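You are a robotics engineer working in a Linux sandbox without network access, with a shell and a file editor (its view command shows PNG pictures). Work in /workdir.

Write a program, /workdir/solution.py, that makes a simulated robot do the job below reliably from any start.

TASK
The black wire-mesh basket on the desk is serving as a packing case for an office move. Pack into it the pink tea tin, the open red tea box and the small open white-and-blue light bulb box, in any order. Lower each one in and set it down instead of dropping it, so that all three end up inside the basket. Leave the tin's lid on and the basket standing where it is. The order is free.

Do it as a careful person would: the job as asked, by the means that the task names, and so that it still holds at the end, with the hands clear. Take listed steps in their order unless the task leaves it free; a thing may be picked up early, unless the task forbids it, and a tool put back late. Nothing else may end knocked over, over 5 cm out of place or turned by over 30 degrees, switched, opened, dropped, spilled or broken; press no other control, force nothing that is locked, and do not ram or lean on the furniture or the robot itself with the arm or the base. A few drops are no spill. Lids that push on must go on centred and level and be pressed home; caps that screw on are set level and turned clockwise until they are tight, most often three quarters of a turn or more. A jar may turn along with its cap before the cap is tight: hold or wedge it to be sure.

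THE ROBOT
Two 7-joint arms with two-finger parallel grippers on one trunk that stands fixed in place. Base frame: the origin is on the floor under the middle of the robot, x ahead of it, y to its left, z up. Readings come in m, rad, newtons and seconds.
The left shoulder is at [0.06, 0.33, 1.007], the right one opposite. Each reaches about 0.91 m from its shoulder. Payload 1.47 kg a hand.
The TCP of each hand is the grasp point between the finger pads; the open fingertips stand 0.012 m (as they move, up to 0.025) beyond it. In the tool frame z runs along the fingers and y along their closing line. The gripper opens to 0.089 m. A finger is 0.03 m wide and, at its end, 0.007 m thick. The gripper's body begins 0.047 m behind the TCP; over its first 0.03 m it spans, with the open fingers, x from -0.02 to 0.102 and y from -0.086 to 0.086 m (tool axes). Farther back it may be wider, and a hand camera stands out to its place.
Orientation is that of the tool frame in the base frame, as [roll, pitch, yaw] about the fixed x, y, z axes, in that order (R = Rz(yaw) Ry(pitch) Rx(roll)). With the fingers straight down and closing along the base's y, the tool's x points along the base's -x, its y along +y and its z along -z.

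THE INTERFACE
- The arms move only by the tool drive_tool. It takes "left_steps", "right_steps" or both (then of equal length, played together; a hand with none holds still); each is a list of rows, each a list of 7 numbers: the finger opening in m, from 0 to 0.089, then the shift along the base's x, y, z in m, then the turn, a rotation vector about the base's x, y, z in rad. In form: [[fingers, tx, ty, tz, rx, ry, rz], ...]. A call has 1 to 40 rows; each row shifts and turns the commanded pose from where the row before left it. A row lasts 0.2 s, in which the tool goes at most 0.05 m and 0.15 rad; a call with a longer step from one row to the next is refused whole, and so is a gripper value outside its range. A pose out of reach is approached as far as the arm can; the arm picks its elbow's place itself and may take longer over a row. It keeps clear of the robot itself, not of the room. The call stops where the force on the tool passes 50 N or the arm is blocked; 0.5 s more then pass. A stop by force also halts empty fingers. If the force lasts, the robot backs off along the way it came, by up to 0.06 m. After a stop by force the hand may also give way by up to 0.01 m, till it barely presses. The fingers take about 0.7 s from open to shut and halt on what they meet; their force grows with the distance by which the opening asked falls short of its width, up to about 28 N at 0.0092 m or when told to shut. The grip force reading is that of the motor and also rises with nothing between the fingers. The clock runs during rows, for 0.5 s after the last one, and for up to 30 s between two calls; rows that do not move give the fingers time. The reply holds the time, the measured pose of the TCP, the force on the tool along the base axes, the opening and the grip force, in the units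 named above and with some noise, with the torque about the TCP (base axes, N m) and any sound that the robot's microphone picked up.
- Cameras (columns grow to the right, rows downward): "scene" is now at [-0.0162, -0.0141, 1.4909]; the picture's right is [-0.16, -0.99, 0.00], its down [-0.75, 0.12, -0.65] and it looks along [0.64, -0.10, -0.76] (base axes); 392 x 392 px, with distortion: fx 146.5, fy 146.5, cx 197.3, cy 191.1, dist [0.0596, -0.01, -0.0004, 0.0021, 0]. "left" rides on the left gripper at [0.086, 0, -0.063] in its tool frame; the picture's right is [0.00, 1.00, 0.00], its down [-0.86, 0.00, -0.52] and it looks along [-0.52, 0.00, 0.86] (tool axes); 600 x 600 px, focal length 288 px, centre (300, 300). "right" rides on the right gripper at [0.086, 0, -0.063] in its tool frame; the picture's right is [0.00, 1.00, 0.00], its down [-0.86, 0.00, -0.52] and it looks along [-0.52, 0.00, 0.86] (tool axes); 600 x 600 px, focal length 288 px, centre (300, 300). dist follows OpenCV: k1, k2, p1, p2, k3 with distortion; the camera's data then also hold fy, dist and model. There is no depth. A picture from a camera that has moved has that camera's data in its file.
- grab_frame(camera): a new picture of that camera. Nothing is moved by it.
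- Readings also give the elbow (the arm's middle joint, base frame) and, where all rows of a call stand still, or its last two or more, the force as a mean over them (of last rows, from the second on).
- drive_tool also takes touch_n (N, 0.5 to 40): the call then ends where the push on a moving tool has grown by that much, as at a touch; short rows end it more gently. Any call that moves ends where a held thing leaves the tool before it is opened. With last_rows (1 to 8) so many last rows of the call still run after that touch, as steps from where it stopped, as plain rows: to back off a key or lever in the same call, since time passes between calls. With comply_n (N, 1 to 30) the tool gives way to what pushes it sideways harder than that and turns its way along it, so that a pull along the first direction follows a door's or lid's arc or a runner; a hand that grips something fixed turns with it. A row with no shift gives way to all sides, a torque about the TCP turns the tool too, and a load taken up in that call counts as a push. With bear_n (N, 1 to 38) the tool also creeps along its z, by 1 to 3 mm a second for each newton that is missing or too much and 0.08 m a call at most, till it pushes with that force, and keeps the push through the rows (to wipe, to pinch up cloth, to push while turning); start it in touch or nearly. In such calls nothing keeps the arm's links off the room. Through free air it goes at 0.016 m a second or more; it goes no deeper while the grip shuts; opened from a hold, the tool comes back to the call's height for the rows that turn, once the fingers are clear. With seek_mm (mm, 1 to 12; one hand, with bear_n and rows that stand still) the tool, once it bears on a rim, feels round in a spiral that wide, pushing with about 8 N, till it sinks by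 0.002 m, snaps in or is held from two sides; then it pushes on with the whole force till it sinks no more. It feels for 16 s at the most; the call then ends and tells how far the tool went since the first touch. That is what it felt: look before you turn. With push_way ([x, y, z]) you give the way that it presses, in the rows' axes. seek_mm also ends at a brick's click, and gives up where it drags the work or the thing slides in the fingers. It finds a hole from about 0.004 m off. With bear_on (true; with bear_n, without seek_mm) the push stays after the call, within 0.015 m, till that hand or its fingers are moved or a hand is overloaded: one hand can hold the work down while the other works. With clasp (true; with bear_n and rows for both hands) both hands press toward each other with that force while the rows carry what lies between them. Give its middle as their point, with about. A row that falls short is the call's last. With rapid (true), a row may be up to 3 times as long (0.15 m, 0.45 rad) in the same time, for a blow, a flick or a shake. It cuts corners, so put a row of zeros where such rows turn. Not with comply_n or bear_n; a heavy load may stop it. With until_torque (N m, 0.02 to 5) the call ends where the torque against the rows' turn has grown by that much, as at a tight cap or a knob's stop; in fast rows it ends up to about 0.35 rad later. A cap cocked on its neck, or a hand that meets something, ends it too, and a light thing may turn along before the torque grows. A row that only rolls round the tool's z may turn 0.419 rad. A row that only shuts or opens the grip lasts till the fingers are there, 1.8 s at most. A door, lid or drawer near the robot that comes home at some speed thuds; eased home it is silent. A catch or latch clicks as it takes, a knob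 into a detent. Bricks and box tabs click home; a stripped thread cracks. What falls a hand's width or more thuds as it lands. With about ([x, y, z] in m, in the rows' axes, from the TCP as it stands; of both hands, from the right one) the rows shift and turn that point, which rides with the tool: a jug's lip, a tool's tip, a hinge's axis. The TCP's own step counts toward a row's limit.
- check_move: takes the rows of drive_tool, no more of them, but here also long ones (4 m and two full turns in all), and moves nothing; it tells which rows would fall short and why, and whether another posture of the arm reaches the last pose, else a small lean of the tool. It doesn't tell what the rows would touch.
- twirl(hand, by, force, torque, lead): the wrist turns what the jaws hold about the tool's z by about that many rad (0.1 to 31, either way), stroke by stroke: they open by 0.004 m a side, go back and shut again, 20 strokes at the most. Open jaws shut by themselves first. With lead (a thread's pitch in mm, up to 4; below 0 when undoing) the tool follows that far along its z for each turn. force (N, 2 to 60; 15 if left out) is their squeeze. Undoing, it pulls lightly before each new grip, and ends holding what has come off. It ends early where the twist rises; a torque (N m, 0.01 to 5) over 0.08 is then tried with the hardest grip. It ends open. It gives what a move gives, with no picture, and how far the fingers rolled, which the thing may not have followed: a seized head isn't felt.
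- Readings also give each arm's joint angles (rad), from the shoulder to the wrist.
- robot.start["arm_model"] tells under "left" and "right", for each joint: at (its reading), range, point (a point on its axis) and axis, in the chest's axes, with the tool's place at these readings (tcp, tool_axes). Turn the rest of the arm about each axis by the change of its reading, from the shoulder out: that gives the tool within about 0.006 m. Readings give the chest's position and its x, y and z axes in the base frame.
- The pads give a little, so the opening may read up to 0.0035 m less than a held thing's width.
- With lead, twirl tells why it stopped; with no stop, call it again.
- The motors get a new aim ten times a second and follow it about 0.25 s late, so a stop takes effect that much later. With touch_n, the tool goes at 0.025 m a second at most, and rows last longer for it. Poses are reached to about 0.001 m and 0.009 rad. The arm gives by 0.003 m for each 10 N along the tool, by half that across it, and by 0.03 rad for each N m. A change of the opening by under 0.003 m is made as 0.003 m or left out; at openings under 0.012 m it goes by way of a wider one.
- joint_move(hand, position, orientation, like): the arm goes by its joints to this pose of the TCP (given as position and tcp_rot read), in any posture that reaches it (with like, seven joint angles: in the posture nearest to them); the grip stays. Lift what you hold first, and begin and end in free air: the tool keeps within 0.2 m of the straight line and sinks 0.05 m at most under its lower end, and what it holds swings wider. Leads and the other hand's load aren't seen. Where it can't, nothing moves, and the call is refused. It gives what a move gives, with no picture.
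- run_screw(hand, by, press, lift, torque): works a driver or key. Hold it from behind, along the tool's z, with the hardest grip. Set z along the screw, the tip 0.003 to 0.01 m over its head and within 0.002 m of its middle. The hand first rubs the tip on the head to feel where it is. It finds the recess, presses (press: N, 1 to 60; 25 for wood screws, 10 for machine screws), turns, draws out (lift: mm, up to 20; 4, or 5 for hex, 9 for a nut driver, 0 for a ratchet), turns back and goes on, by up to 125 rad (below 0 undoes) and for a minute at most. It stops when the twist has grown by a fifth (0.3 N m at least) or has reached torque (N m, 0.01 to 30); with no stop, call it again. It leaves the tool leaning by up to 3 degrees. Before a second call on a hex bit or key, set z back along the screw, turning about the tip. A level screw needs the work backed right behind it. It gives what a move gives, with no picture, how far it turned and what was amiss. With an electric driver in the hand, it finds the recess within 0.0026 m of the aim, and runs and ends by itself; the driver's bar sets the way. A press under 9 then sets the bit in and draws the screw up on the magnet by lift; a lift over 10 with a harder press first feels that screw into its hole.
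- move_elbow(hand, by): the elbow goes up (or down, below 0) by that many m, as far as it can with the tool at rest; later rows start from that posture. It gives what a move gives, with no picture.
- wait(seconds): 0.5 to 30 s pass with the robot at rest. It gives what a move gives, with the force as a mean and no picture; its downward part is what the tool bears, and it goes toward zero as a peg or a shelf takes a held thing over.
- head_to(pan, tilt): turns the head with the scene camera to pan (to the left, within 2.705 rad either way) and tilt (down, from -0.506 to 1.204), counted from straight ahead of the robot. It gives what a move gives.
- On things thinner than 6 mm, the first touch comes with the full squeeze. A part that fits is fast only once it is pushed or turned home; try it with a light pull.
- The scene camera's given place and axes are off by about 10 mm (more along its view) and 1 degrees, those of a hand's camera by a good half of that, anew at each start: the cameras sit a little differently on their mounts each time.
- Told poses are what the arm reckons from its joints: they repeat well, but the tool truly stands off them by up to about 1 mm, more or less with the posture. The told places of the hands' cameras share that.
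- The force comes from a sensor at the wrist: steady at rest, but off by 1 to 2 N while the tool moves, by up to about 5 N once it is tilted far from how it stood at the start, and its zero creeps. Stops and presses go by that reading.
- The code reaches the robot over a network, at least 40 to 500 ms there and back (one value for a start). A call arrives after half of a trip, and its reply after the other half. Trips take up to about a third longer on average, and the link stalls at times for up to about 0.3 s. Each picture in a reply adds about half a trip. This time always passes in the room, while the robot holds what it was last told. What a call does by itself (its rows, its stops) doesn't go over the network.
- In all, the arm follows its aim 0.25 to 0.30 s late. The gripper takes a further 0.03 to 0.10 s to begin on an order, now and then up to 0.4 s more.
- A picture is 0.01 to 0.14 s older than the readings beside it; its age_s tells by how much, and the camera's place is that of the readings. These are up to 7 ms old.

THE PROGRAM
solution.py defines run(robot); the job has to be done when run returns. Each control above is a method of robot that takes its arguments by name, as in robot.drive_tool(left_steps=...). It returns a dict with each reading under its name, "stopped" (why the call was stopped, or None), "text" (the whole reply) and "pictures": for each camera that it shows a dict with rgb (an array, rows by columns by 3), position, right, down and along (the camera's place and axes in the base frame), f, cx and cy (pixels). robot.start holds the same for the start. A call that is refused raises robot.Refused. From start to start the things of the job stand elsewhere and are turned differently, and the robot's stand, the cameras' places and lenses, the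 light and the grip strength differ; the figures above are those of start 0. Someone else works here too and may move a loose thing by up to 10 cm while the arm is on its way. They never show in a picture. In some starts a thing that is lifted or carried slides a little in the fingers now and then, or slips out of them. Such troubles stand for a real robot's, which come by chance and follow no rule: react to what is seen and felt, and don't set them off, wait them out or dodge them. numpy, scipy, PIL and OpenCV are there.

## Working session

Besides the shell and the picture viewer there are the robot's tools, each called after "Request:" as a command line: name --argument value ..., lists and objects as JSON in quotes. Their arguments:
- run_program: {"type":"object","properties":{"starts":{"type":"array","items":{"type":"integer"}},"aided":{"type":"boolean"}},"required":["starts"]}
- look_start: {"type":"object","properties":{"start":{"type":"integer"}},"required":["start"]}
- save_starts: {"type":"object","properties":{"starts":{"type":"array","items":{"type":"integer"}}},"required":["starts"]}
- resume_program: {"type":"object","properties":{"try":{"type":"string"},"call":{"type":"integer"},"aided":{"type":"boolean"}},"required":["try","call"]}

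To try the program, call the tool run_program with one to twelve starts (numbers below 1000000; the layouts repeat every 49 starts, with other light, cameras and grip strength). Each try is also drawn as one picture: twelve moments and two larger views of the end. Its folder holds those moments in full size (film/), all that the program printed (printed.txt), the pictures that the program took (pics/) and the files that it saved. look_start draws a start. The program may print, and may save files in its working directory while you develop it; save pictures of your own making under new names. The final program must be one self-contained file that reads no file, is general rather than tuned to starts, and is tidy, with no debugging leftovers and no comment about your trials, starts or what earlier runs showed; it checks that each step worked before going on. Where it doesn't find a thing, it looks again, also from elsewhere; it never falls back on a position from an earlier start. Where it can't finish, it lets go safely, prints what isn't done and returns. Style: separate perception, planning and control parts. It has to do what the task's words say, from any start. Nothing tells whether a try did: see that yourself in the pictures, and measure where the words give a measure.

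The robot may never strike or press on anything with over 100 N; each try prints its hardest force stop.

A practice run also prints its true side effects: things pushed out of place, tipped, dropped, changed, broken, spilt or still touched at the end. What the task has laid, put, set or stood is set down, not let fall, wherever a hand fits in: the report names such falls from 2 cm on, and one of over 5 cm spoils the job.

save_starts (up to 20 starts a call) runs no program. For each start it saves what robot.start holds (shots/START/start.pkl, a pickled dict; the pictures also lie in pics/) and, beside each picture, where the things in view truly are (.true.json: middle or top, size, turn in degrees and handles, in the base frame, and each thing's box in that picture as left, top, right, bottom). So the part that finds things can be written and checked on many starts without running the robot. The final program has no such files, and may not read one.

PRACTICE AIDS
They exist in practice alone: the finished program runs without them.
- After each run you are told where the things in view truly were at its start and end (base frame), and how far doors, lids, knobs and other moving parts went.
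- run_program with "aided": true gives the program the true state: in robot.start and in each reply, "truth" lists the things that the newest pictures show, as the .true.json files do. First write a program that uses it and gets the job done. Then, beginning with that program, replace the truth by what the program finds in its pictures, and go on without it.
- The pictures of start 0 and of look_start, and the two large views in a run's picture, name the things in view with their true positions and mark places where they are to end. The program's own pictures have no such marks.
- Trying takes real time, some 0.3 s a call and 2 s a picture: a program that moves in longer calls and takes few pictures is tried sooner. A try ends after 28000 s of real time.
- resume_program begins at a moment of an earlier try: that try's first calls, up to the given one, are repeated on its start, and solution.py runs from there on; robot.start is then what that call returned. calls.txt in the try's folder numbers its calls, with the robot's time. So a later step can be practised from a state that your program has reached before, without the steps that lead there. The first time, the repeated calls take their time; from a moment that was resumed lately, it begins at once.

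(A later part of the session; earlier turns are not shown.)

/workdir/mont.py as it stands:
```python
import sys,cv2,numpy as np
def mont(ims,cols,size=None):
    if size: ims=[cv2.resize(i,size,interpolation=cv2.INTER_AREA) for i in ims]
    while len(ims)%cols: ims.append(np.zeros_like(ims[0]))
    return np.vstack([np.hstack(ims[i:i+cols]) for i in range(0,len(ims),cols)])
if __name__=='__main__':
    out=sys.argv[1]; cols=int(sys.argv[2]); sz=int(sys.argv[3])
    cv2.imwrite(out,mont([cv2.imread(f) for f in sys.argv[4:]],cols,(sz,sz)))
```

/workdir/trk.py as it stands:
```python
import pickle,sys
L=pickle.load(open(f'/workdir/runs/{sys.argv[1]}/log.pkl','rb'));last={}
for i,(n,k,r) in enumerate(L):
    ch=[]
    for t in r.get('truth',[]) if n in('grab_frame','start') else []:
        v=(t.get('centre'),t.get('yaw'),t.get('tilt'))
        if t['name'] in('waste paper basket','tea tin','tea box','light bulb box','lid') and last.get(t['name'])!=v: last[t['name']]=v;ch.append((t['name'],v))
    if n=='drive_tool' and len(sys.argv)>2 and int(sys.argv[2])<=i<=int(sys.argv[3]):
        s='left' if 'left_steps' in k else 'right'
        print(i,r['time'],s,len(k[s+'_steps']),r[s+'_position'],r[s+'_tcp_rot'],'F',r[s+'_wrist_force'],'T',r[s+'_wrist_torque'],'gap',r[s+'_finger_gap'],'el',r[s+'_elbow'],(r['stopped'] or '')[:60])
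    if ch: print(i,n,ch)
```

Request:
run_program --starts '[0,6,10,12,16,17,18,19,20,21,22,23]' --aided true

```text
start 0: the program ran to its end; ended at 217 s after 94 calls; force stops 0; side effects: none; picture: runs/013_start0/film.png
truly, at the start (base frame, m): tea tin middle [0.581, -0.492, 0.806], turned -144.0 degrees; waste paper basket middle [0.534, -0.084, 0.895], turned 32.0 degrees; tea box middle [0.425, -0.493, 0.789], turned -155.0 degrees; light bulb box middle [0.468, 0.305, 0.809], turned 107.0 degrees
truly, at the end (base frame, m): tea tin middle [0.518, -0.054, 0.81], turned 117.0 degrees; waste paper basket middle [0.534, -0.084, 0.895], turned 32.0 degrees; tea box middle [0.526, -0.069, 0.912], turned 116.0 degrees; light bulb box middle [0.552, -0.136, 0.813], turned -163.0 degrees
truly, parts that move: menu mouse button slides from 0 (shut) to 1 (open) mm: -0 at the start, -0 to -0 on the way, -0 at the end; scroll wheel turns from 0 (shut) to 360 (open) degrees: -0 at the start, -0 to -0 on the way, -0 at the end; main mouse button slides from 0 (shut) to 1 (open) mm: -0 at the start, -0 to -0 on the way, -0 at the end; monitor screen turns from 0 (shut) to 20 (open) degrees: -0.1 at the start, -0.1 to -0.1 on the way, -0.1 at the end; touchpad slides from 0 (shut) to 1 (open) mm: -0 at the start, -0 to -0 on the way, -0 at the end; right arrow key slides from 0 (shut) to 1 (open) mm: -0 at the start, -0 to -0 on the way, -0 at the end; down arrow key slides from 0 (shut) to 1 (open) mm: -0 at the start, -0 to -0 on the way, -0 at the end; left arrow key slides from 0 (shut) to 1 (open) mm: -0 at the start, -0 to -0 on the way, -0 at the end
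Looking again: the light bulb box is not where it was.

start 6: the program ran to its end; ended at 263 s after 100 calls; force stops 0; side effects: none; picture: runs/013_start6/film.png
truly, at the start (base frame, m): tea tin middle [0.491, -0.24, 0.806], turned -41.0 degrees; waste paper basket middle [0.643, 0.191, 0.895], turned 86.0 degrees; tea box middle [0.61, -0.061, 0.789], turned 24.0 degrees; light bulb box middle [0.484, 0.41, 0.809], turned -25.0 degrees
truly, at the end (base frame, m): tea tin middle [0.63, 0.16, 0.81], turned -24.0 degrees; waste paper basket middle [0.643, 0.191, 0.895], turned 86.0 degrees; tea box middle [0.636, 0.175, 0.912], turned 65.0 degrees; light bulb box middle [0.664, 0.242, 0.813], turned 159.0 degrees
truly, parts that move: touchpad slides from 0 (shut) to 1 (open) mm: -0 at the start, -0 to -0 on the way, -0 at the end; control key slides from 0 (shut) to 1 (open) mm: -0 at the start, -0 to -0 on the way, -0 at the end; function key slides from 0 (shut) to 1 (open) mm: -0 at the start, -0 to -0 on the way, -0 at the end; menu key slides from 0 (shut) to 1 (open) mm: -0 at the start, -0 to -0 on the way, -0 at the end; alt key slides from 0 (shut) to 1 (open) mm: -0 at the start, -0 to -0 on the way, -0 at the end; shift key slides from 0 (shut) to 1 (open) mm: -0 at the start, -0 to -0 on the way, -0 at the end; letter z key slides from 0 (shut) to 1 (open) mm: -0 at the start, -0 to -0 on the way, -0 at the end; space bar slides from 0 (shut) to 1 (open) mm: -0 at the start, -0 to -0 on the way, -0 at the end

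start 10: the program ran to its end; ended at 354 s after 166 calls; force stops 0; side effects: tea tin/cap was pushed out of place; tea tin/cap came off; picture: runs/013_start10/film.png
truly, at the start (base frame, m): tea tin middle [0.689, -0.203, 0.806], turned -45.0 degrees; waste paper basket middle [0.688, 0.162, 0.895], turned 1.0 degrees; tea box middle [0.517, -0.193, 0.789], turned 88.0 degrees; light bulb box middle [0.477, 0.234, 0.809], turned 77.0 degrees
truly, at the end (base frame, m): tea tin middle [0.686, 0.143, 0.912], turned 175.0 degrees; waste paper basket middle [0.688, 0.162, 0.895], turned 1.0 degrees; tea box middle [0.689, 0.161, 0.987], turned -141.0 degrees; light bulb box middle [0.686, 0.133, 0.813], turned 86.0 degrees
truly, parts that move: main mouse button slides from 0 (shut) to 1 (open) mm: -0 at the start, -0 to -0 on the way, -0 at the end; scroll wheel turns from 0 (shut) to 360 (open) degrees: -0 at the start, -0 to -0 on the way, -0 at the end; menu mouse button slides from 0 (shut) to 1 (open) mm: -0 at the start, -0 to -0 on the way, -0 at the end; touchpad slides from 0 (shut) to 1 (open) mm: -0 at the start, -0 to -0 on the way, -0 at the end; menu key slides from 0 (shut) to 1 (open) mm: -0 at the start, -0 to -0 on the way, -0 at the end; alt key slides from 0 (shut) to 1 (open) mm: -0 at the start, -0 to -0 on the way, -0 at the end; function key slides from 0 (shut) to 1 (open) mm: -0 at the start, -0 to -0 on the way, -0 at the end; control key slides from 0 (shut) to 1 (open) mm: -0 at the start, -0 to -0 on the way, -0 at the end
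Looking again: the tea tin slipped out of the fingers.
Looking again: the tea tin slipped out of the fingers.
Looking again: the tea tin slipped out of the fingers.
Looking again: the tea tin is not where it was.

start 12: the program ran to its end; ended at 209 s after 94 calls; force stops 0; side effects: none; picture: runs/013_start12/film.png
truly, at the start (base frame, m): tea tin middle [0.682, -0.334, 0.806], turned -78.0 degrees; waste paper basket middle [0.561, -0.092, 0.895], turned 51.0 degrees; tea box middle [0.499, -0.433, 0.789], turned -55.0 degrees; light bulb box middle [0.624, 0.344, 0.809], turned 156.0 degrees
truly, at the end (base frame, m): tea tin middle [0.543, -0.063, 0.81], turned 126.0 degrees; waste paper basket middle [0.561, -0.092, 0.895], turned 51.0 degrees; tea box middle [0.553, -0.077, 0.912], turned -54.0 degrees; light bulb box middle [0.572, -0.129, 0.813], turned -156.0 degrees
truly, parts that move: menu mouse button slides from 0 (shut) to 1 (open) mm: -0 at the start, -0 to -0 on the way, -0 at the end; main mouse button slides from 0 (shut) to 1 (open) mm: -0 at the start, -0 to -0 on the way, -0 at the end; scroll wheel turns from 0 (shut) to 360 (open) degrees: -0 at the start, -0 to -0 on the way, -0 at the end; touchpad slides from 0 (shut) to 1 (open) mm: -0 at the start, -0 to -0 on the way, -0 at the end; space bar slides from 0 (shut) to 1 (open) mm: -0 at the start, -0 to -0 on the way, -0 at the end; letter m key slides from 0 (shut) to 1 (open) mm: -0 at the start, -0 to -0 on the way, -0 at the end; letter n key slides from 0 (shut) to 1 (open) mm: -0 at the start, -0 to -0 on the way, -0 at the end; alt key slides from 0 (shut) to 1 (open) mm: -0 at the start, -0 to -0 on the way, -0 at the end
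Looking again: the light bulb box does not stand as it was put.

start 16: the program ran to its end; ended at 319 s after 121 calls; force stops 0; side effects: none; picture: runs/013_start16/film.png
truly, at the start (base frame, m): tea tin middle [0.632, -0.155, 0.806], turned 92.0 degrees; waste paper basket middle [0.558, 0.254, 0.895], turned -86.0 degrees; tea box middle [0.524, -0.26, 0.789], turned -104.0 degrees; light bulb box middle [0.58, 0.52, 0.809], turned 28.0 degrees
truly, at the end (base frame, m): tea tin middle [0.554, 0.218, 0.81], turned -9.0 degrees; waste paper basket middle [0.558, 0.254, 0.895], turned -86.0 degrees; tea box middle [0.556, 0.235, 0.912], turned -99.0 degrees; light bulb box middle [0.568, 0.309, 0.813], turned -99.0 degrees
truly, parts that move: main mouse button slides from 0 (shut) to 1 (open) mm: -0 at the start, -0 to -0 on the way, -0 at the end; scroll wheel turns from 0 (shut) to 360 (open) degrees: -0 at the start, -0 to -0 on the way, -0 at the end; menu mouse button slides from 0 (shut) to 1 (open) mm: -0 at the start, -0 to -0 on the way, -0 at the end; touchpad slides from 0 (shut) to 1 (open) mm: -0 at the start, -0 to -0 on the way, -0 at the end; space bar slides from 0 (shut) to 1 (open) mm: -0 at the start, -0 to -0 on the way, -0 at the end; left arrow key slides from 0 (shut) to 1 (open) mm: -0 at the start, -0 to -0 on the way, -0 at the end; second control key slides from 0 (shut) to 1 (open) mm: -0 at the start, -0 to -0 on the way, -0 at the end; second alt key slides from 0 (shut) to 1 (open) mm: -0 at the start, -0 to -0 on the way, -0 at the end

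start 17: the program ran to its end; ended at 262 s after 101 calls; force stops 0; side effects: none; picture: runs/013_start17/film.png
truly, at the start (base frame, m): tea tin middle [0.614, -0.326, 0.806], turned 7.0 degrees; waste paper basket middle [0.599, -0.092, 0.895], turned 100.0 degrees; tea box middle [0.652, -0.489, 0.789], turned -81.0 degrees; light bulb box middle [0.531, 0.235, 0.809], turned 74.0 degrees
truly, at the end (base frame, m): tea tin middle [0.579, -0.065, 0.81], turned -55.0 degrees; waste paper basket middle [0.599, -0.092, 0.895], turned 100.0 degrees; tea box middle [0.589, -0.08, 0.912], turned -55.0 degrees; light bulb box middle [0.626, -0.135, 0.813], turned -147.0 degrees
truly, parts that move: menu mouse button slides from 0 (shut) to 1 (open) mm: -0 at the start, -0 to -0 on the way, -0 at the end; scroll wheel turns from 0 (shut) to 360 (open) degrees: -0 at the start, -0 to -0 on the way, -0 at the end; main mouse button slides from 0 (shut) to 1 (open) mm: -0 at the start, -0 to -0 on the way, -0 at the end; touchpad slides from 0 (shut) to 1 (open) mm: -0 at the start, -0 to -0 on the way, -0 at the end; left arrow key slides from 0 (shut) to 1 (open) mm: -0 at the start, -0 to -0 on the way, -0 at the end; second control key slides from 0 (shut) to 1 (open) mm: -0 at the start, -0 to -0 on the way, -0 at the end; second alt key slides from 0 (shut) to 1 (open) mm: -0 at the start, -0 to -0 on the way, -0 at the end; home key slides from 0 (shut) to 1 (open) mm: -0 at the start, -0 to -0 on the way, -0 at the end

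start 18: the program ran to its end; ended at 207 s after 80 calls; force stops 0; side effects: none; picture: runs/013_start18/film.png
truly, at the start (base frame, m): tea tin middle [0.675, -0.31, 0.806], turned -90.0 degrees; waste paper basket middle [0.546, -0.084, 0.895], turned 169.0 degrees; tea box middle [0.549, -0.35, 0.789], turned -176.0 degrees; light bulb box middle [0.449, 0.182, 0.809], turned 163.0 degrees
truly, at the end (base frame, m): tea tin middle [0.531, -0.055, 0.81], turned -151.0 degrees; waste paper basket middle [0.546, -0.084, 0.895], turned 169.0 degrees; tea box middle [0.539, -0.069, 0.912], turned 118.0 degrees; light bulb box middle [0.571, -0.134, 0.813], turned -63.0 degrees
truly, parts that move: menu mouse button slides from 0 (shut) to 1 (open) mm: -0 at the start, -0 to -0 on the way, -0 at the end; scroll wheel turns from 0 (shut) to 360 (open) degrees: -0 at the start, -0 to -0 on the way, -0 at the end; main mouse button slides from 0 (shut) to 1 (open) mm: -0 at the start, -0 to -0 on the way, -0 at the end; monitor screen turns from 0 (shut) to 20 (open) degrees: -0.1 at the start, -0.1 to -0.1 on the way, -0.1 at the end; touchpad slides from 0 (shut) to 1 (open) mm: -0 at the start, -0 to -0 on the way, -0 at the end; right arrow key slides from 0 (shut) to 1 (open) mm: -0 at the start, -0 to -0 on the way, -0 at the end; down arrow key slides from 0 (shut) to 1 (open) mm: -0 at the start, -0 to -0 on the way, -0 at the end; end key slides from 0 (shut) to 1 (open) mm: -0 at the start, -0 to -0 on the way, -0 at the end

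start 19: the program ran to its end; ended at 253 s after 100 calls; force stops 0; side effects: none; picture: runs/013_start19/film.png
truly, at the start (base frame, m): tea tin middle [0.649, -0.153, 0.806], turned -173.0 degrees; waste paper basket middle [0.565, 0.277, 0.895], turned -34.0 degrees; tea box middle [0.499, -0.218, 0.789], turned -119.0 degrees; light bulb box middle [0.469, 0.556, 0.809], turned 21.0 degrees
truly, at the end (base frame, m): tea tin middle [0.562, 0.242, 0.81], turned -96.0 degrees; waste paper basket middle [0.565, 0.277, 0.895], turned -34.0 degrees; tea box middle [0.565, 0.258, 0.912], turned -96.0 degrees; light bulb box middle [0.571, 0.33, 0.813], turned -94.0 degrees
truly, parts that move: main mouse button slides from 0 (shut) to 1 (open) mm: -0 at the start, -0 to -0 on the way, -0 at the end; scroll wheel turns from 0 (shut) to 360 (open) degrees: -0 at the start, -0 to -0 on the way, -0 at the end; menu mouse button slides from 0 (shut) to 1 (open) mm: -0 at the start, -0 to -0 on the way, -0 at the end; touchpad slides from 0 (shut) to 1 (open) mm: -0 at the start, -0 to -0 on the way, -0 at the end; space bar slides from 0 (shut) to 1 (open) mm: -0 at the start, -0 to -0 on the way, -0 at the end; right arrow key slides from 0 (shut) to 1 (open) mm: -0 at the start, -0 to -0 on the way, -0 at the end; end key slides from 0 (shut) to 1 (open) mm: -0 at the start, -0 to -0 on the way, -0 at the end; down arrow key slides from 0 (shut) to 1 (open) mm: -0 at the start, -0 to -0 on the way, -0 at the end

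start 20: the program ran to its end; ended at 249 s after 108 calls; force stops 0; side effects: none; picture: runs/013_start20/film.png
truly, at the start (base frame, m): tea tin middle [0.567, -0.231, 0.806], turned -143.0 degrees; waste paper basket middle [0.632, 0.052, 0.895], turned -22.0 degrees; tea box middle [0.516, -0.358, 0.789], turned 171.0 degrees; light bulb box middle [0.606, 0.37, 0.809], turned -128.0 degrees
truly, at the end (base frame, m): tea tin middle [0.607, 0.026, 0.81], turned -138.0 degrees; waste paper basket middle [0.632, 0.052, 0.895], turned -22.0 degrees; tea box middle [0.62, 0.036, 0.912], turned 177.0 degrees; light bulb box middle [0.663, 0.085, 0.813], turned 48.0 degrees
truly, parts that move: main mouse button slides from 0 (shut) to 1 (open) mm: -0 at the start, -0 to -0 on the way, -0 at the end; menu mouse button slides from 0 (shut) to 1 (open) mm: -0 at the start, -0 to -0 on the way, -0 at the end; scroll wheel turns from 0 (shut) to 360 (open) degrees: -0 at the start, -0 to -0 on the way, -0 at the end; touchpad slides from 0 (shut) to 1 (open) mm: -0 at the start, -0 to -0 on the way, -0 at the end; space bar slides from 0 (shut) to 1 (open) mm: -0 at the start, -0 to -0 on the way, -0 at the end; second alt key slides from 0 (shut) to 1 (open) mm: -0 at the start, -0 to -0 on the way, -0 at the end; left arrow key slides from 0 (shut) to 1 (open) mm: -0 at the start, -0 to -0 on the way, -0 at the end; second control key slides from 0 (shut) to 1 (open) mm: -0 at the start, -0 to -0 on the way, -0 at the end
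Looking again: the tea box slipped out of the fingers.

start 21: the program ran to its end; ended at 324 s after 134 calls; force stops 0; side effects: none; picture: runs/013_start21/film.png
truly, at the start (base frame, m): tea tin middle [0.671, -0.327, 0.806], turned 87.0 degrees; waste paper basket middle [0.635, -0.094, 0.895], turned 101.0 degrees; tea box middle [0.587, -0.454, 0.789], turned 166.0 degrees; light bulb box middle [0.564, 0.201, 0.809], turned 101.0 degrees
truly, at the end (base frame, m): tea tin middle [0.616, -0.064, 0.81], turned 123.0 degrees; waste paper basket middle [0.635, -0.094, 0.895], turned 101.0 degrees; tea box middle [0.628, -0.077, 0.912], turned 123.0 degrees; light bulb box middle [0.664, -0.137, 0.813], turned -57.0 degrees
truly, parts that move: menu mouse button slides from 0 (shut) to 1 (open) mm: -0 at the start, -0 to -0 on the way, -0 at the end; scroll wheel turns from 0 (shut) to 360 (open) degrees: -0 at the start, -0 to -0 on the way, -0 at the end; main mouse button slides from 0 (shut) to 1 (open) mm: -0 at the start, -0 to -0 on the way, -0 at the end; right arrow key slides from 0 (shut) to 1 (open) mm: -0 at the start, -0 to -0 on the way, -0 at the end; end key slides from 0 (shut) to 1 (open) mm: -0 at the start, -0 to -0 on the way, -0 at the end; touchpad slides from 0 (shut) to 1 (open) mm: -0 at the start, -0 to -0 on the way, -0 at the end; down arrow key slides from 0 (shut) to 1 (open) mm: -0 at the start, -0 to -0 on the way, -0 at the end; left arrow key slides from 0 (shut) to 1 (open) mm: -0 at the start, -0 to -0 on the way, -0 at the end
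Looking again: the light bulb box is not where it was.

start 22: the program did not end by itself; ended at 38 s after 18 calls; force stops 0; side effects: none; picture: runs/013_start22/film.png
truly, at the start (base frame, m): tea tin middle [0.614, -0.124, 0.806], turned -108.0 degrees; waste paper basket middle [0.589, 0.12, 0.895], turned 108.0 degrees; tea box middle [0.453, -0.184, 0.789], turned 135.0 degrees; light bulb box middle [0.407, 0.353, 0.809], turned -62.0 degrees
truly, at the end (base frame, m): tea tin middle [0.614, -0.124, 0.806], turned -108.0 degrees; waste paper basket middle [0.589, 0.12, 0.895], turned 108.0 degrees; tea box middle [0.453, -0.184, 0.789], turned 135.0 degrees; light bulb box middle [0.407, 0.353, 0.809], turned -62.0 degrees

start 23: the program ran to its end; ended at 391 s after 147 calls; force stops 0; side effects: none; picture: runs/013_start23/film.png
truly, at the start (base frame, m): tea tin middle [0.691, -0.125, 0.806], turned -104.0 degrees; waste paper basket middle [0.625, 0.173, 0.895], turned -90.0 degrees; tea box middle [0.673, -0.312, 0.789], turned 156.0 degrees; light bulb box middle [0.555, 0.363, 0.809], turned -72.0 degrees
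truly, at the end (base frame, m): tea tin middle [0.611, 0.14, 0.81], turned -26.0 degrees; waste paper basket middle [0.625, 0.173, 0.895], turned -90.0 degrees; tea box middle [0.518, -0.023, 0.789], turned 103.0 degrees; light bulb box middle [0.555, 0.363, 0.809], turned -72.0 degrees
truly, parts that move: touchpad slides from 0 (shut) to 1 (open) mm: -0 at the start, -0 to -0 on the way, -0 at the end; second shift key slides from 0 (shut) to 1 (open) mm: -0 at the start, -0 to -0 on the way, -0 at the end; menu mouse button slides from 0 (shut) to 1 (open) mm: -0 at the start, -0 to -0 on the way, -0 at the end; space bar slides from 0 (shut) to 1 (open) mm: -0 at the start, -0 to -0 on the way, -0 at the end; main mouse button slides from 0 (shut) to 1 (open) mm: -0 at the start, -0 to -0 on the way, -0 at the end; scroll wheel turns from 0 (shut) to 360 (open) degrees: -0 at the start, -0 to -0 on the way, -0 at the end; function key slides from 0 (shut) to 1 (open) mm: -0 at the start, -0 to -0 on the way, -0 at the end; menu key slides from 0 (shut) to 1 (open) mm: -0 at the start, -0 to -0 on the way, -0 at the end
Looking again: the tea box is not where it was.
Not done: the light bulb box is not seen in the basket.
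Not done: the tea box is not seen in the basket.
```

```bash
cd /workdir && ls -la runs/013_start22; cat runs/013_start22/printed.txt runs/013_start22/dev.txt | cut -c1-250; tail -3 runs/013_start22/calls.txt | cut -c1-200; echo; grep -v "cand\|refit.*True" runs/013_start23/dev.txt | cut -c1-250; echo; grep -v "refit.*True" runs/013_start10/dev.txt | cut -c1-250
```

```text
total 960
drwxr-xr-x  4 agent agent   4096 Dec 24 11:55 .
drwxr-xr-x 47 agent agent   4096 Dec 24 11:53 ..
-rw-r--r--  1 agent agent    368 Jan  1  1970 calls.txt
-rw-r--r--  1 agent agent      0 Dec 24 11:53 dev.txt
drwxr-xr-x  2 agent agent   4096 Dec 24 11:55 film
-rw-r--r--  1 agent agent 894223 Jan  1  1970 film.png
drwxr-xr-x  2 agent agent   4096 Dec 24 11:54 pics
-rw-r--r--  1 agent agent      0 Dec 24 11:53 printed.txt
-rw-r--r--  1 agent agent  64178 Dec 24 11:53 solution.py
16 34.3 s grab_frame
17 37.5 s drive_tool
18 37.9 s grab_frame

  36.7 #18 seek [tea tin,[[0.34,0.86],[-0.85,0.85]],0.88] -> True Box(0.692,-0.126,77,h0.116,b0.750) err[ 1. -1.] tilt0 z0.806
  36.7 #18 seek [tea box,[[0.34,0.86],[-0.85,0.85]],0.88] -> False nobox
  36.7 #18 seek [light bulb box,[[0.34,0.86],[-0.85,0.85]],0.88] -> False nobox
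  36.7 #18 survey [0.88] -> None [0.626 0.173]
  80.6 #36 seek [tea box,[[0.34,0.86],[-0.85,0.85]],0.7] -> True Box(0.673,-0.313,157,h0.078,b0.750) err[ 0. -1.] tilt0 z0.789
  80.6 #36 seek [light bulb box,[[0.34,0.86],[-0.85,0.85]],0.7] -> False nobox
  80.6 #36 survey [0.7] -> None [0.626 0.173]
  80.6 #36 next_move [] -> [tea tin,right[ 0.694 -0.116  0.842  1.341  0.   ] d0.024 a0.010 room0.068 cost0.3,False] 
 117.9 #46 take [right@[ 0.693 -0.117  1.19 ] gap0.0813,tea tin,right[ 0.693 -0.117  0.842  1.346  0.   ] d0.024 a0.010 room0.068 cost0.3] -> None 
 140.5 #50 lower [right@[ 0.547 -0.087  0.842] gap0.0813,tea tin,right[ 0.548 -0.087  0.842 -0.713  0.   ] d0.024 a0.010 room0.058 cost0.0,True] -> right[ 0.547 -0.087  0.842 -0.713  0.   ] d0.02390000000000001 a0.010 room0.058 cost0.0 
 149.2 #56 next_move [] -> [tea tin,left[ 0.534 -0.089  0.842 -2.284  0.   ] d0.024 a0.010 room0.040 cost0.2,True] 
 177.4 #66 take [left@[ 0.534 -0.089  1.19 ] gap0.0813,tea tin,left[ 0.534 -0.089  0.842 -2.294  0.   ] d0.024 a0.010 room0.040 cost0.2] -> None 
 184.1 #68 follow_basket [] -> False [0.626 0.173]
 202.8 #71 lower [left@[0.615 0.149 0.846] gap0.0813,tea tin,left[0.615 0.149 0.847 1.114 0.   ] d0.024 a0.010 room0.016 cost0.4,True] -> left[0.615 0.149 0.846 1.114 0.   ] d0.024699999999999923 a0.010 room0.016 cost0.4 
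 211.2 #77 next_move [] -> [tea box,right[ 0.683 -0.317  0.804 -0.404  0.   ] d0.024 a0.010 room0.042 cost0.1,False] 
 238.8 #87 take [right@[ 0.682 -0.315  1.19 ] gap0.0645,tea box,right[ 0.683 -0.315  0.804 -0.413  0.   ] d0.024 a0.010 room0.042 cost0.1] -> None 
 261.5 #91 lower [right@[ 0.542 -0.11   0.805] gap0.0645,tea box,right[ 0.542 -0.11   0.804 -1.342  0.   ] d0.024 a0.010 room0.042 cost0.0,True] -> right[ 0.542 -0.11   0.805 -1.342  0.   ] d0.02279999999999991 a0.010 room0.042 cost0.0 
 269.9 #97 next_move [] -> [tea box,left[ 0.542 -0.109  0.804 -1.33   0.   ] d0.024 a0.010 room0.035 cost0.3,True] 
 287.7 #103 refit [tea box] -> False Box(0.539,-0.101,-76,h0.078,b0.750) err[ 21. -78.] tilt0 z0.789
 291.4 #104 SETBACK the tea box is not where it was [ 0.542 -0.111  0.804 -1.33   0.   ]
 306.0 #111 follow_basket [] -> False [0.626 0.173]
 306.0 #111 refit [tea box] -> False Box(0.539,-0.101,-76,h0.078,b0.750) err[ 21. -78.] tilt0 z0.789
 306.0 #111 seek [tea box,[[0.34,0.792],[-0.361,0.139]],0.7] -> False Box(0.539,-0.101,-76,h0.078,b0.750) err[ 21. -78.] tilt0 z0.789
 306.0 #111 seek [light bulb box,[[0.34,0.792],[-0.361,0.139]],0.7] -> False nobox
 336.9 #128 seek [tea box,[[0.34,0.86],[-0.85,0.85]],0.88] -> False nobox
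 336.9 #128 seek [light bulb box,[[0.34,0.86],[-0.85,0.85]],0.88] -> False nobox
 336.9 #128 survey [0.88] -> None [0.626 0.173]
 377.6 #146 seek [tea box,[[0.34,0.86],[-0.85,0.85]],0.7] -> False nobox
 377.6 #146 seek [light bulb box,[[0.34,0.86],[-0.85,0.85]],0.7] -> False nobox
 377.6 #146 survey [0.7] -> None [0.626 0.173]
 377.6 #146 next_move [] -> None 

  29.4 #18   cand tea tin 0.75 [[1.148,Box(0.691,-0.201,45,h0.116,b0.750)],[0.456,Box(0.700,-0.217,126,h0.082,b0.750)],[0.444,Box(0.704,-0.180,50,h0.082,b0.750)],[0.431,Box(0.675,-0.215,39,h0.116,b0.750)]]
  29.4 #18 seek [tea tin,[[0.34,0.86],[-0.85,0.85]],0.88] -> True Box(0.691,-0.201,45,h0.116,b0.750) err[2. 2.] tilt0 z0.806
  29.4 #18   cand tea box 0.75 [[1.134,Box(0.519,-0.194,88,h0.078,b0.750)],[0.76,Box(0.519,-0.207,88,h0.078,b0.750)],[0.719,Box(0.525,-0.195,88,h0.066,b0.750)],[0.645,Box(0.520,-0.165,89,h0.078,b0.750)]]
  29.4 #18 seek [tea box,[[0.34,0.86],[-0.85,0.85]],0.88] -> True Box(0.519,-0.194,88,h0.078,b0.750) err[ 2. -1.] tilt0 z0.789
  29.4 #18   cand light bulb box 0.75 [[1.059,Box(0.477,0.233,78,h0.118,b0.750)],[0.702,Box(0.781,0.745,62,h0.062,b0.750)],[0.693,Box(0.509,0.839,6,h0.062,b0.750)],[0.59,Box(0.759,0.722,65,h0.118,b0.750)]]
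  29.4 #18 seek [light bulb box,[[0.34,0.86],[-0.85,0.85]],0.88] -> True Box(0.477,0.233,78,h0.118,b0.750) err[ 0. -1.] tilt0 z0.809
  29.4 #18 survey [0.88] -> None [0.688 0.163]
  29.4 #18 next_move [] -> [tea tin,right[ 0.698 -0.209  0.842 -0.79   0.   ] d0.024 a0.010 room0.080 cost0.2,False] 
  67.9 #28 STOP stopped in row 6 (right hand): the held thing left the tool; the commanded pose is now the measured one
  67.9 #28 heard: pop
  71.7 #30 SETBACK the tea tin slipped out of the fingers [ 0.695 -0.209  1.19 ]
  77.7 #36 follow_basket [] -> False [0.688 0.163]
  77.7 #36   cand tea tin 0.75 [[1.038,Box(0.626,-0.269,46,h0.082,b0.750)],[0.575,Box(0.613,-0.284,47,h0.082,b0.750)],[0.52,Box(0.638,-0.266,46,h0.116,b0.750)],[0.417,Box(0.608,-0.103,-4,h0.116,b0.750)]]
  77.7 #36   cand tea tin 0.755 []
  77.7 #36 seek [tea tin,[[0.445,0.86],[-0.459,0.041]],0.7] -> True Box(0.626,-0.269,46,h0.082,b0.750) err[-1.  2.] tilt90 z0.787
  77.7 #36 next_move [] -> [light bulb box,left[0.479 0.243 0.844 1.368 0.   ] d0.024 a0.010 room0.013 cost0.7,True] 
 102.5 #46 take [left@[0.44  0.256 1.19 ] gap0.0597,light bulb box,left[0.479 0.243 0.844 1.348 0.   ] d0.024 a0.010 room0.013 cost0.7] -> None 
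 104.8 #48 follow_basket [] -> False [0.688 0.163]
 120.7 #51 lower [left@[0.686 0.136 0.867] gap0.0597,light bulb box,left[0.686 0.137 0.849 1.495 0.   ] d0.024 a0.010 room0.022 cost0.3,True] -> left[0.686 0.136 0.867 1.495 0.   ] d0.0059999999999999845 a0.010 room0.022 cost0.3 
 126.8 #57 next_move [] -> [tea tin,right[ 0.633 -0.262  0.808  0.804  0.   ] d0.024 a0.010 room0.027 cost0.0,False] 
 151.1 #67 take [right@[ 0.634 -0.262  1.188] gap0.0737,tea tin,right[ 0.633 -0.263  0.808  0.804  0.   ] d0.024 a0.010 room0.027 cost0.0] -> None 
 172.7 #71 lower [right@[0.472 0.046 0.816] gap0.0737,tea tin,right[0.472 0.046 0.808 2.459 0.   ] d0.024 a0.010 room0.031 cost0.0,True] -> right[0.472 0.046 0.816 2.459 0.   ] d0.015599999999999926 a0.010 room0.031 cost0.0 
 179.5 #77 next_move [] -> [tea tin,left[ 0.486  0.034  0.808 -0.672  0.   ] d0.024 a0.010 room0.024 cost0.0,True] 
 202.8 #87 STOP stopped in row 5 (left hand): the held thing left the tool; the commanded pose is now the measured one
 207.0 #89 SETBACK the tea tin slipped out of the fingers [0.49  0.029 1.19 ]
 213.6 #95 follow_basket [] -> False [0.688 0.163]
 213.6 #95   cand tea tin 0.75 [[0.957,Box(0.479,0.038,136,h0.082,b0.750)],[0.409,Box(0.467,0.044,45,h0.116,b0.750)],[0.357,Box(0.580,-0.100,-3,h0.082,b0.750)]]
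 213.6 #95   cand tea tin 0.755 []
 213.6 #95   cand tea tin 0.873 []
 213.6 #95 seek [tea tin,[[0.34,0.74],[-0.221,0.279]],0.7] -> True Box(0.479,0.038,136,h0.082,b0.750) err[-1.  0.] tilt90 z0.787
 213.6 #95 next_move [] -> [tea tin,left[ 0.486  0.031  0.808 -0.772  0.   ] d0.024 a0.010 room0.024 cost0.0,True] 
 230.5 #104 STOP stopped in row 5 (left hand): the held thing left the tool; the commanded pose is now the measured one
 234.6 #106 SETBACK the tea tin slipped out of the fingers [0.49  0.028 1.19 ]
 241.3 #112 follow_basket [] -> False [0.688 0.163]
 241.3 #112   cand tea tin 0.75 [[0.945,Box(0.482,0.030,142,h0.082,b0.750)],[0.421,Box(0.467,0.037,49,h0.116,b0.750)]]
 241.3 #112   cand tea tin 0.755 []
 241.3 #112   cand tea tin 0.873 []
 241.3 #112 seek [tea tin,[[0.34,0.74],[-0.222,0.278]],0.7] -> True Box(0.482,0.030,142,h0.082,b0.750) err[-0. -1.] tilt90 z0.787
 241.3 #112 next_move [] -> [tea tin,left[ 0.489  0.024  0.808 -0.666  0.   ] d0.024 a0.010 room0.026 cost0.0,True] 
 255.5 #119 refit [tea tin] -> False Box(0.484,0.028,144,h0.082,b0.750) err[ 2. -3.] tilt90 z0.787
 259.2 #120 SETBACK the tea tin is not where it was [ 0.492  0.022  0.808 -0.631  0.   ]
 264.4 #126 follow_basket [] -> False [0.688 0.163]
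 264.4 #126 next_move [] -> [tea tin,left[ 0.49   0.025  0.808 -0.648  0.25 ] d0.024 a0.010 room0.030 cost0.4,True] 
 283.0 #135 take [left@[0.491 0.024 1.19 ] gap0.0737,tea tin,left[ 0.491  0.024  0.808 -0.624  0.25 ] d0.024 a0.010 room0.030 cost0.4] -> None 
 287.6 #137 follow_basket [] -> False [0.688 0.163]
 301.4 #140 lower [left@[0.687 0.152 0.936] gap0.0737,tea tin,left[0.688 0.152 0.931 1.489 0.25 ] d0.024 a0.010 room0.022 cost0.6,False] -> left[0.687 0.152 0.936 1.489 0.25 ] d0.019299999999999963 a0.010 room0.022 cost0.6 
 307.9 #146 next_move [] -> [tea box,left[ 0.518 -0.204  0.804 -1.613  0.25 ] d0.024 a0.010 room0.039 cost0.9,True] 
 330.7 #155 take [left@[ 0.519 -0.204  1.189] gap0.0645,tea box,left[ 0.518 -0.204  0.804 -1.613  0.25 ] d0.024 a0.010 room0.039 cost0.9] -> None 
 335.1 #157 follow_basket [] -> False [0.688 0.163]
 344.8 #159 lower [left@[0.695 0.169 1.016] gap0.0645,tea box,left[0.696 0.169 1.009 0.7   0.25 ] d0.024 a0.010 room0.031 cost0.7,True] -> left[0.695 0.169 1.016 0.7   0.25 ] d0.016599999999999927 a0.010 room0.031 cost0.7 
 350.1 #165 next_move [] -> None 
```

```bash
cd /workdir && free -m; cat /sys/fs/cgroup/memory.max /sys/fs/cgroup/memory.events 2>/dev/null; for s in 0 6 10 12 16 17 18 19 20 21 23; do echo -n "$s: "; grep " lower " runs/013_start$s/dev.txt | sed -E 's/.*gap[0-9.]+,([a-z ]+),.* d([0-9.]+) a.*-> .* d(-?[0-9.]{1,6})[0-9]* a.*/\1 \2>\3;/' | tr '\n' ' '; echo; done; python3 mont.py viz/m.png 4 400 $(ls runs/013_start23/pics/*.png | grep -v 000_ | head -8) $(ls runs/013_start22/pics/*.png | grep -v 000_ | head -8)
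```

```text
               total        used        free      shared  buff/cache   available
Mem:            3984         328        3689          13         179        3655
Swap:              0           0           0
0: tea tin 0.024>0.024; light bulb box 0.024>0.0234; tea box 0.024>0.0220; 
6: tea tin 0.024>0.0230; tea tin 0.024>0.0242; light bulb box 0.024>0.0238; tea box 0.024>0.0213; 
10: light bulb box 0.024>0.0059; tea tin 0.024>0.0155; tea tin 0.024>0.0192; tea box 0.024>0.0165; 
12: tea tin 0.024>0.0246; light bulb box 0.024>0.0063; tea box 0.024>0.0170; 
16: tea tin 0.024>0.0230; tea tin 0.024>0.0234; light bulb box 0.024>0.0241; tea box 0.024>0.0235; tea box 0.024>0.0225; 
17: tea tin 0.024>0.0248; light bulb box 0.024>0.0104; light bulb box 0.024>0.0192; tea box 0.024>0.0160; 
18: tea tin 0.024>0.0248; light bulb box 0.024>0.0240; tea box 0.024>0.0207; 
19: tea tin 0.024>0.0224; tea tin 0.024>0.0245; light bulb box 0.024>0.023; tea box 0.024>0.0213; 
20: tea tin 0.015>0.0158; light bulb box 0.024>0.0051; tea box 0.024>0.0168; 
21: tea tin 0.024>0.0243; light bulb box 0.024>0.023; light bulb box 0.024>0.0109; light bulb box 0.024>0.0187; tea box 0.024>0.0080; 
23: tea tin 0.024>0.0239; tea tin 0.024>0.0246; tea box 0.024>0.0227; 
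```

View /workdir/viz/m.png

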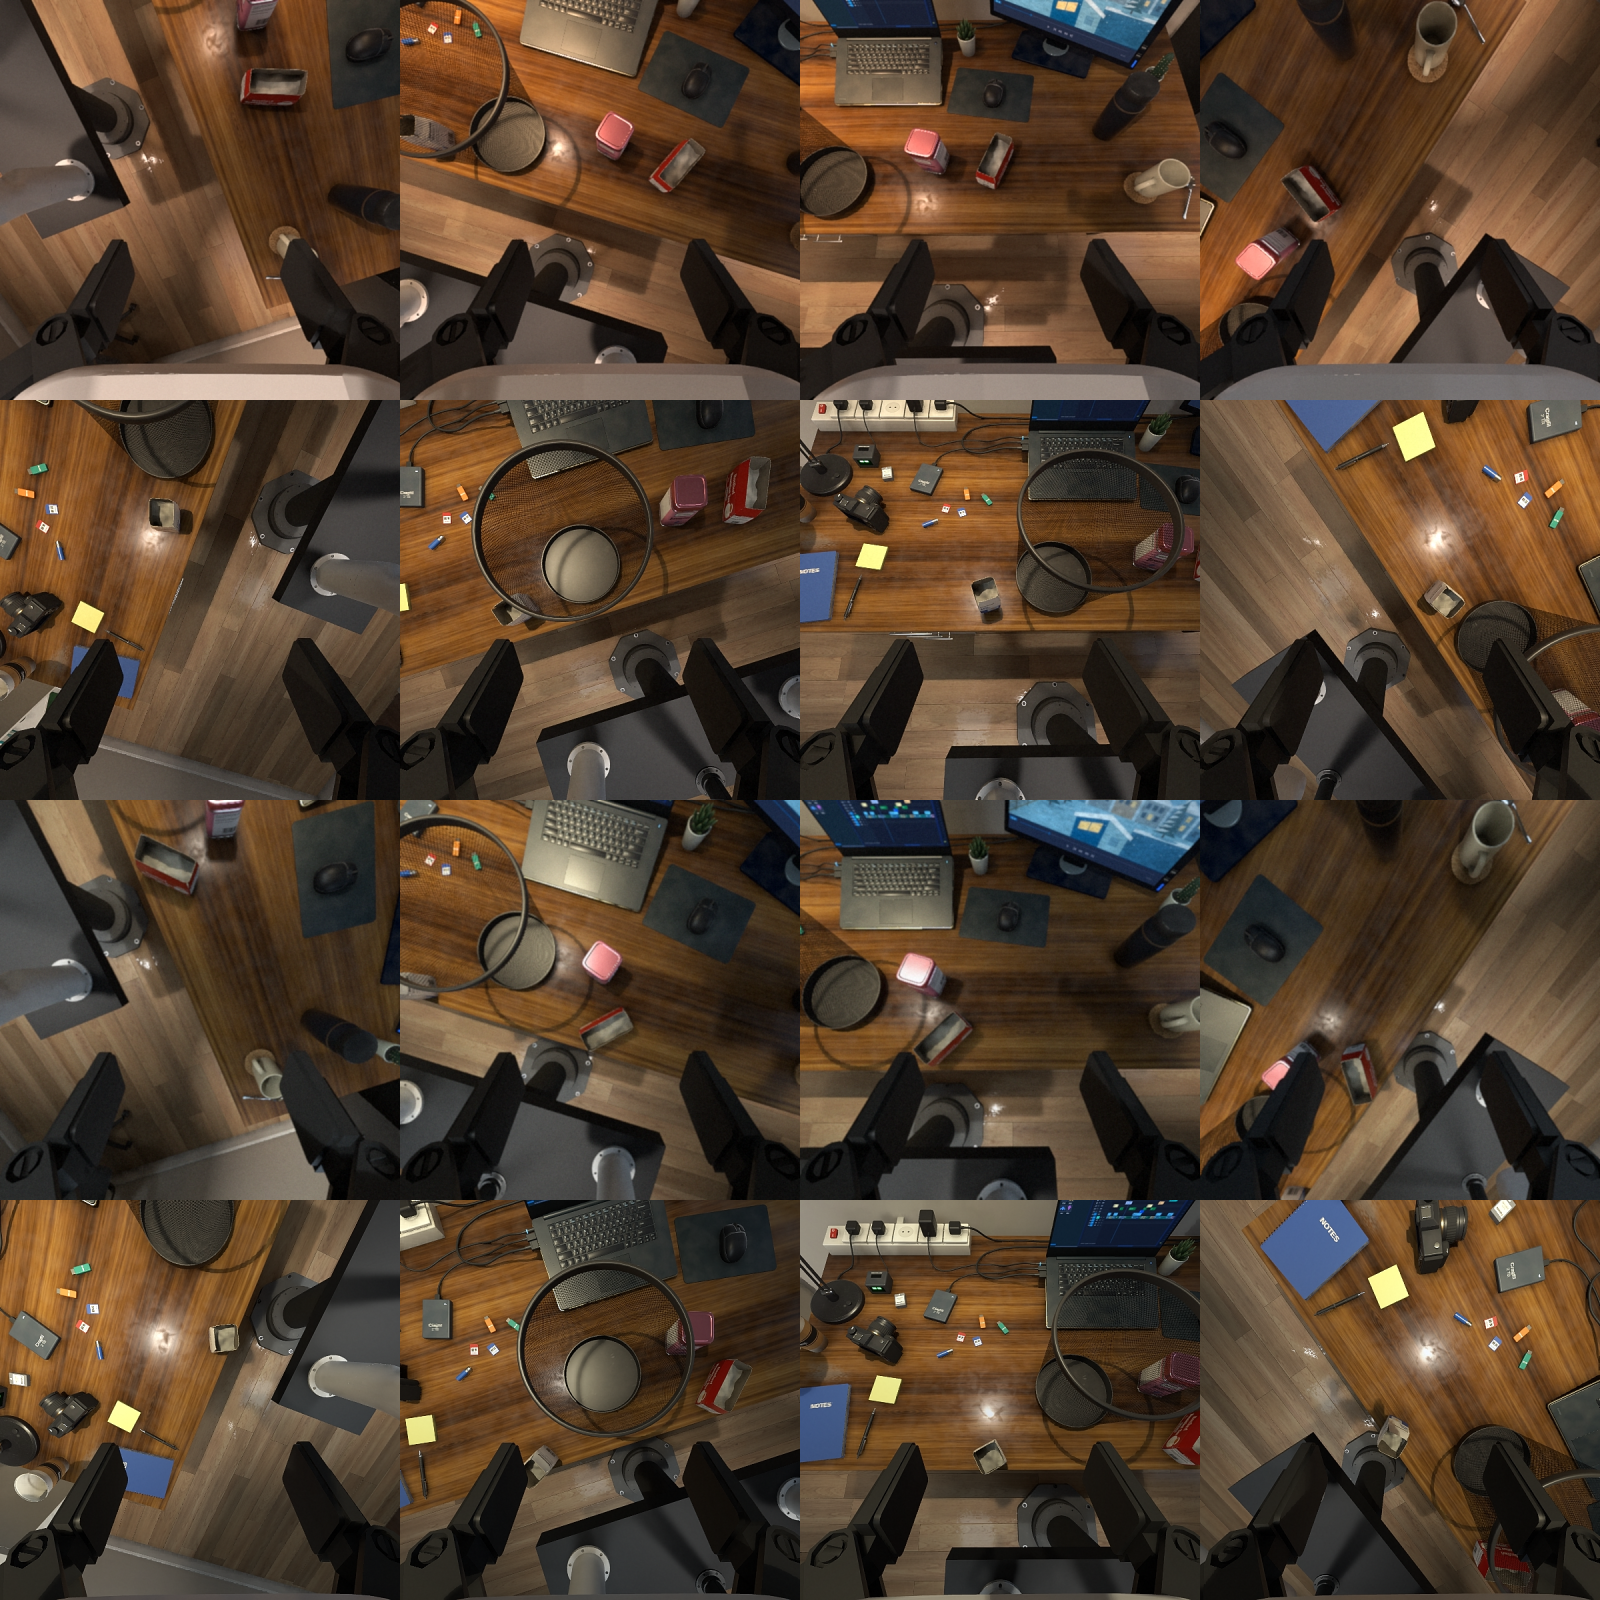

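```bash
cd /workdir && python3 trk.py 013_start10 26 30 | cut -c1-260 | head -14; python3 trk.py 013_start10 85 89 | grep -A6 "^85" | cut -c1-260;  python3 trk.py 013_start20 | cut -c1-200; grep -A1 STOP runs/013_start20/dev.txt; for r in runs/00[67]_*; do if grep -q LOST $r/dev.txt; then echo $r; grep -B2 LOST $r/dev.txt | cut -c1-140; python3 trk.py $(basename $r) | cut -c1-200 | tail -7; fi; done
```

```text
0 start [('tea tin', ([0.689, -0.203, 0.806], -45.0, 0)), ('waste paper basket', ([0.688, 0.162, 0.895], 1.0, 0)), ('tea box', ([0.517, -0.193, 0.789], 88.0, 0)), ('light bulb box', ([0.477, 0.234, 0.809], 77.0, 0))]
5 grab_frame [('lid', ([0.689, -0.203, 0.857], -45.0, 0))]
27 66.1 right 3 [0.6948, -0.2084, 0.8425] [-3.135, 0.0, -0.794] F [0.0, -0.2, 0.6] T [0.04, -0.01, 0.01] gap 0.0813 el [0.2902, -0.2942, 1.1919] 
28 67.9 right 12 [0.6947, -0.2085, 0.9769] [3.137, 0.004, -0.799] F [0.0, -0.2, -0.2] T [0.02, 0.0, 0.0] gap 0.0 el [0.2781, -0.293, 1.206] stopped in row 6 (right hand): the held thing left the tool;
29 69.7 right 3 [0.6949, -0.2086, 0.9764] [3.137, 0.004, -0.799] F [0.2, -0.3, 0.3] T [0.06, 0.04, 0.0] gap 0.0888 el [0.2781, -0.293, 1.206] 
30 71.7 right 6 [0.6946, -0.2086, 1.1904] [-2.862, -0.18, -0.824] F [0.1, -0.6, -0.3] T [0.09, 0.0, 0.03] gap 0.0888 el [0.2359, -0.299, 1.2449] 
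32 grab_frame [('tea tin', ([0.627, -0.271, 0.787], -44.0, 90))]
34 grab_frame [('lid', ([0.608, -0.11, 0.759], 92.0, 180))]
48 grab_frame [('light bulb box', ([0.7, 0.122, 1.15], 86.0, 20))]
55 grab_frame [('light bulb box', ([0.686, 0.134, 0.813], 86.0, 0))]
75 grab_frame [('tea tin', ([0.481, 0.039, 0.787], 51.0, 90))]
91 grab_frame [('tea tin', ([0.48, 0.038, 0.787], 48.0, 90))]
108 grab_frame [('tea tin', ([0.482, 0.031, 0.787], 54.0, 90))]
137 grab_frame [('tea tin', ([0.696, 0.139, 1.171], 176.0, 94))]
0 start [('tea tin', ([0.567, -0.231, 0.806], -143.0, 0)), ('waste paper basket', ([0.632, 0.052, 0.895], -22.0, 0)), ('tea box', ([0.516, -0.358, 0.789], 171.0, 0)), ('light bulb box', ([0.606, 0.37,
5 grab_frame [('lid', ([0.567, -0.231, 0.857], -143.0, 0))]
30 grab_frame [('tea tin', ([0.621, 0.036, 1.145], -137.0, 21)), ('lid', ([0.605, 0.026, 1.192], -137.0, 22))]
37 grab_frame [('tea tin', ([0.607, 0.026, 0.81], -138.0, 0)), ('lid', ([0.607, 0.026, 0.861], -138.0, 0))]
51 grab_frame [('light bulb box', ([0.682, 0.084, 1.145], 48.0, 18))]
58 grab_frame [('light bulb box', ([0.663, 0.084, 0.813], 48.0, 0))]
75 grab_frame [('tea box', ([0.571, -0.153, 0.789], -161.0, 0))]
98 grab_frame [('tea box', ([0.624, 0.04, 1.168], 176.0, 15))]
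105 grab_frame [('tea box', ([0.62, 0.036, 0.912], 177.0, 3)), ('light bulb box', ([0.663, 0.085, 0.813], 48.0, 0))]
 175.0 #71 STOP stopped in row 8 (right hand): the held thing left the tool; the commanded pose is now the measured one
 175.0 #71 heard: thud
runs/006_start10
   STOP 125.0 stopped in row 11 (left hand): the held thing left the tool; the commanded pose is now the measured one
   SOUND 125.0 None
   LOST lift 125.0 [ 0.5178 -0.183   1.1664] bout the tool's z of: [5.76, -0.698]
71 grab_frame [('tea box', ([0.516, -0.193, 0.789], 88.0, 0))]
74 grab_frame [('tea box', ([0.541, -0.208, 0.789], 84.0, 0))]
87 grab_frame [('tea box', ([0.54, -0.208, 0.789], 84.0, 0))]
89 grab_frame [('tea box', ([0.547, -0.214, 1.159], 82.0, 23))]
91 grab_frame [('tea box', ([0.691, 0.177, 1.157], 95.0, 14))]
94 grab_frame [('tea box', ([0.686, 0.178, 0.912], 96.0, 2))]
98 grab_frame [('tea box', ([0.686, 0.177, 0.909], 96.0, 0))]
runs/006_start2
   STOP 126.3 stopped in row 9 (right hand): the held thing left the tool; the commanded pose is now the measured one
   SOUND 126.3 None
   LOST lift 126.3 [ 0.5516 -0.475   1.0815] rn about the tool's z of: [1.745, -4.363]
54 grab_frame [('light bulb box', ([0.675, -0.169, 0.813], -52.0, 0))]
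66 grab_frame [('tea box', ([0.554, -0.465, 0.789], -96.0, 0))]
69 grab_frame [('tea box', ([0.561, -0.467, 0.789], -94.0, 0))]
84 grab_frame [('tea box', ([0.561, -0.467, 1.161], -94.0, 0))]
86 grab_frame [('tea box', ([0.637, -0.115, 1.161], -51.0, 12))]
89 grab_frame [('tea box', ([0.633, -0.117, 0.914], -50.0, 0))]
93 grab_frame [('tea box', ([0.632, -0.116, 0.912], -50.0, 3))]
runs/007_start11
   STOP 126.2 stopped in row 11 (right hand): the held thing left the tool; the commanded pose is now the measured one
   SOUND 126.2 None
   LOST lift 126.2 [ 0.5619 -0.5811  1.1799] rn about the tool's z of: [4.014, -2.269]
52 grab_frame [('light bulb box', ([0.588, -0.101, 1.135], 115.0, 22))]
55 grab_frame [('light bulb box', ([0.573, -0.089, 0.813], 117.0, 0))]
71 grab_frame [('tea box', ([0.562, -0.585, 0.789], 19.0, 0))]
86 grab_frame [('tea box', ([0.564, -0.585, 1.161], 19.0, 3))]
88 grab_frame [('tea box', ([0.603, -0.148, 1.161], 110.0, 4))]
91 grab_frame [('tea box', ([0.601, -0.149, 0.913], 110.0, 1))]
95 grab_frame [('tea box', ([0.602, -0.15, 0.912], 110.0, 3))]
runs/007_start12
   STOP 40.5 stopped in row 7 (right hand): the held thing left the tool; the commanded pose is now the measured one
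   SOUND 40.5 None
   LOST lift 40.5 [ 0.6796 -0.3237  1.052 ] n about the tool's z of: [5.236, -1.222]
69 grab_frame [('tea box', ([0.5, -0.542, 1.144], -117.0, 11))]
72 grab_frame [('tea box', ([0.501, -0.539, 0.789], -117.0, 0))]
84 grab_frame [('tea box', ([0.502, -0.539, 0.789], -117.0, 0))]
86 grab_frame [('tea box', ([0.5, -0.539, 1.156], -117.0, 2))]
88 grab_frame [('tea box', ([0.554, -0.078, 1.158], -65.0, 2))]
91 grab_frame [('tea box', ([0.554, -0.078, 0.915], -65.0, 1))]
95 grab_frame [('tea box', ([0.554, -0.079, 0.914], -65.0, 0))]
```

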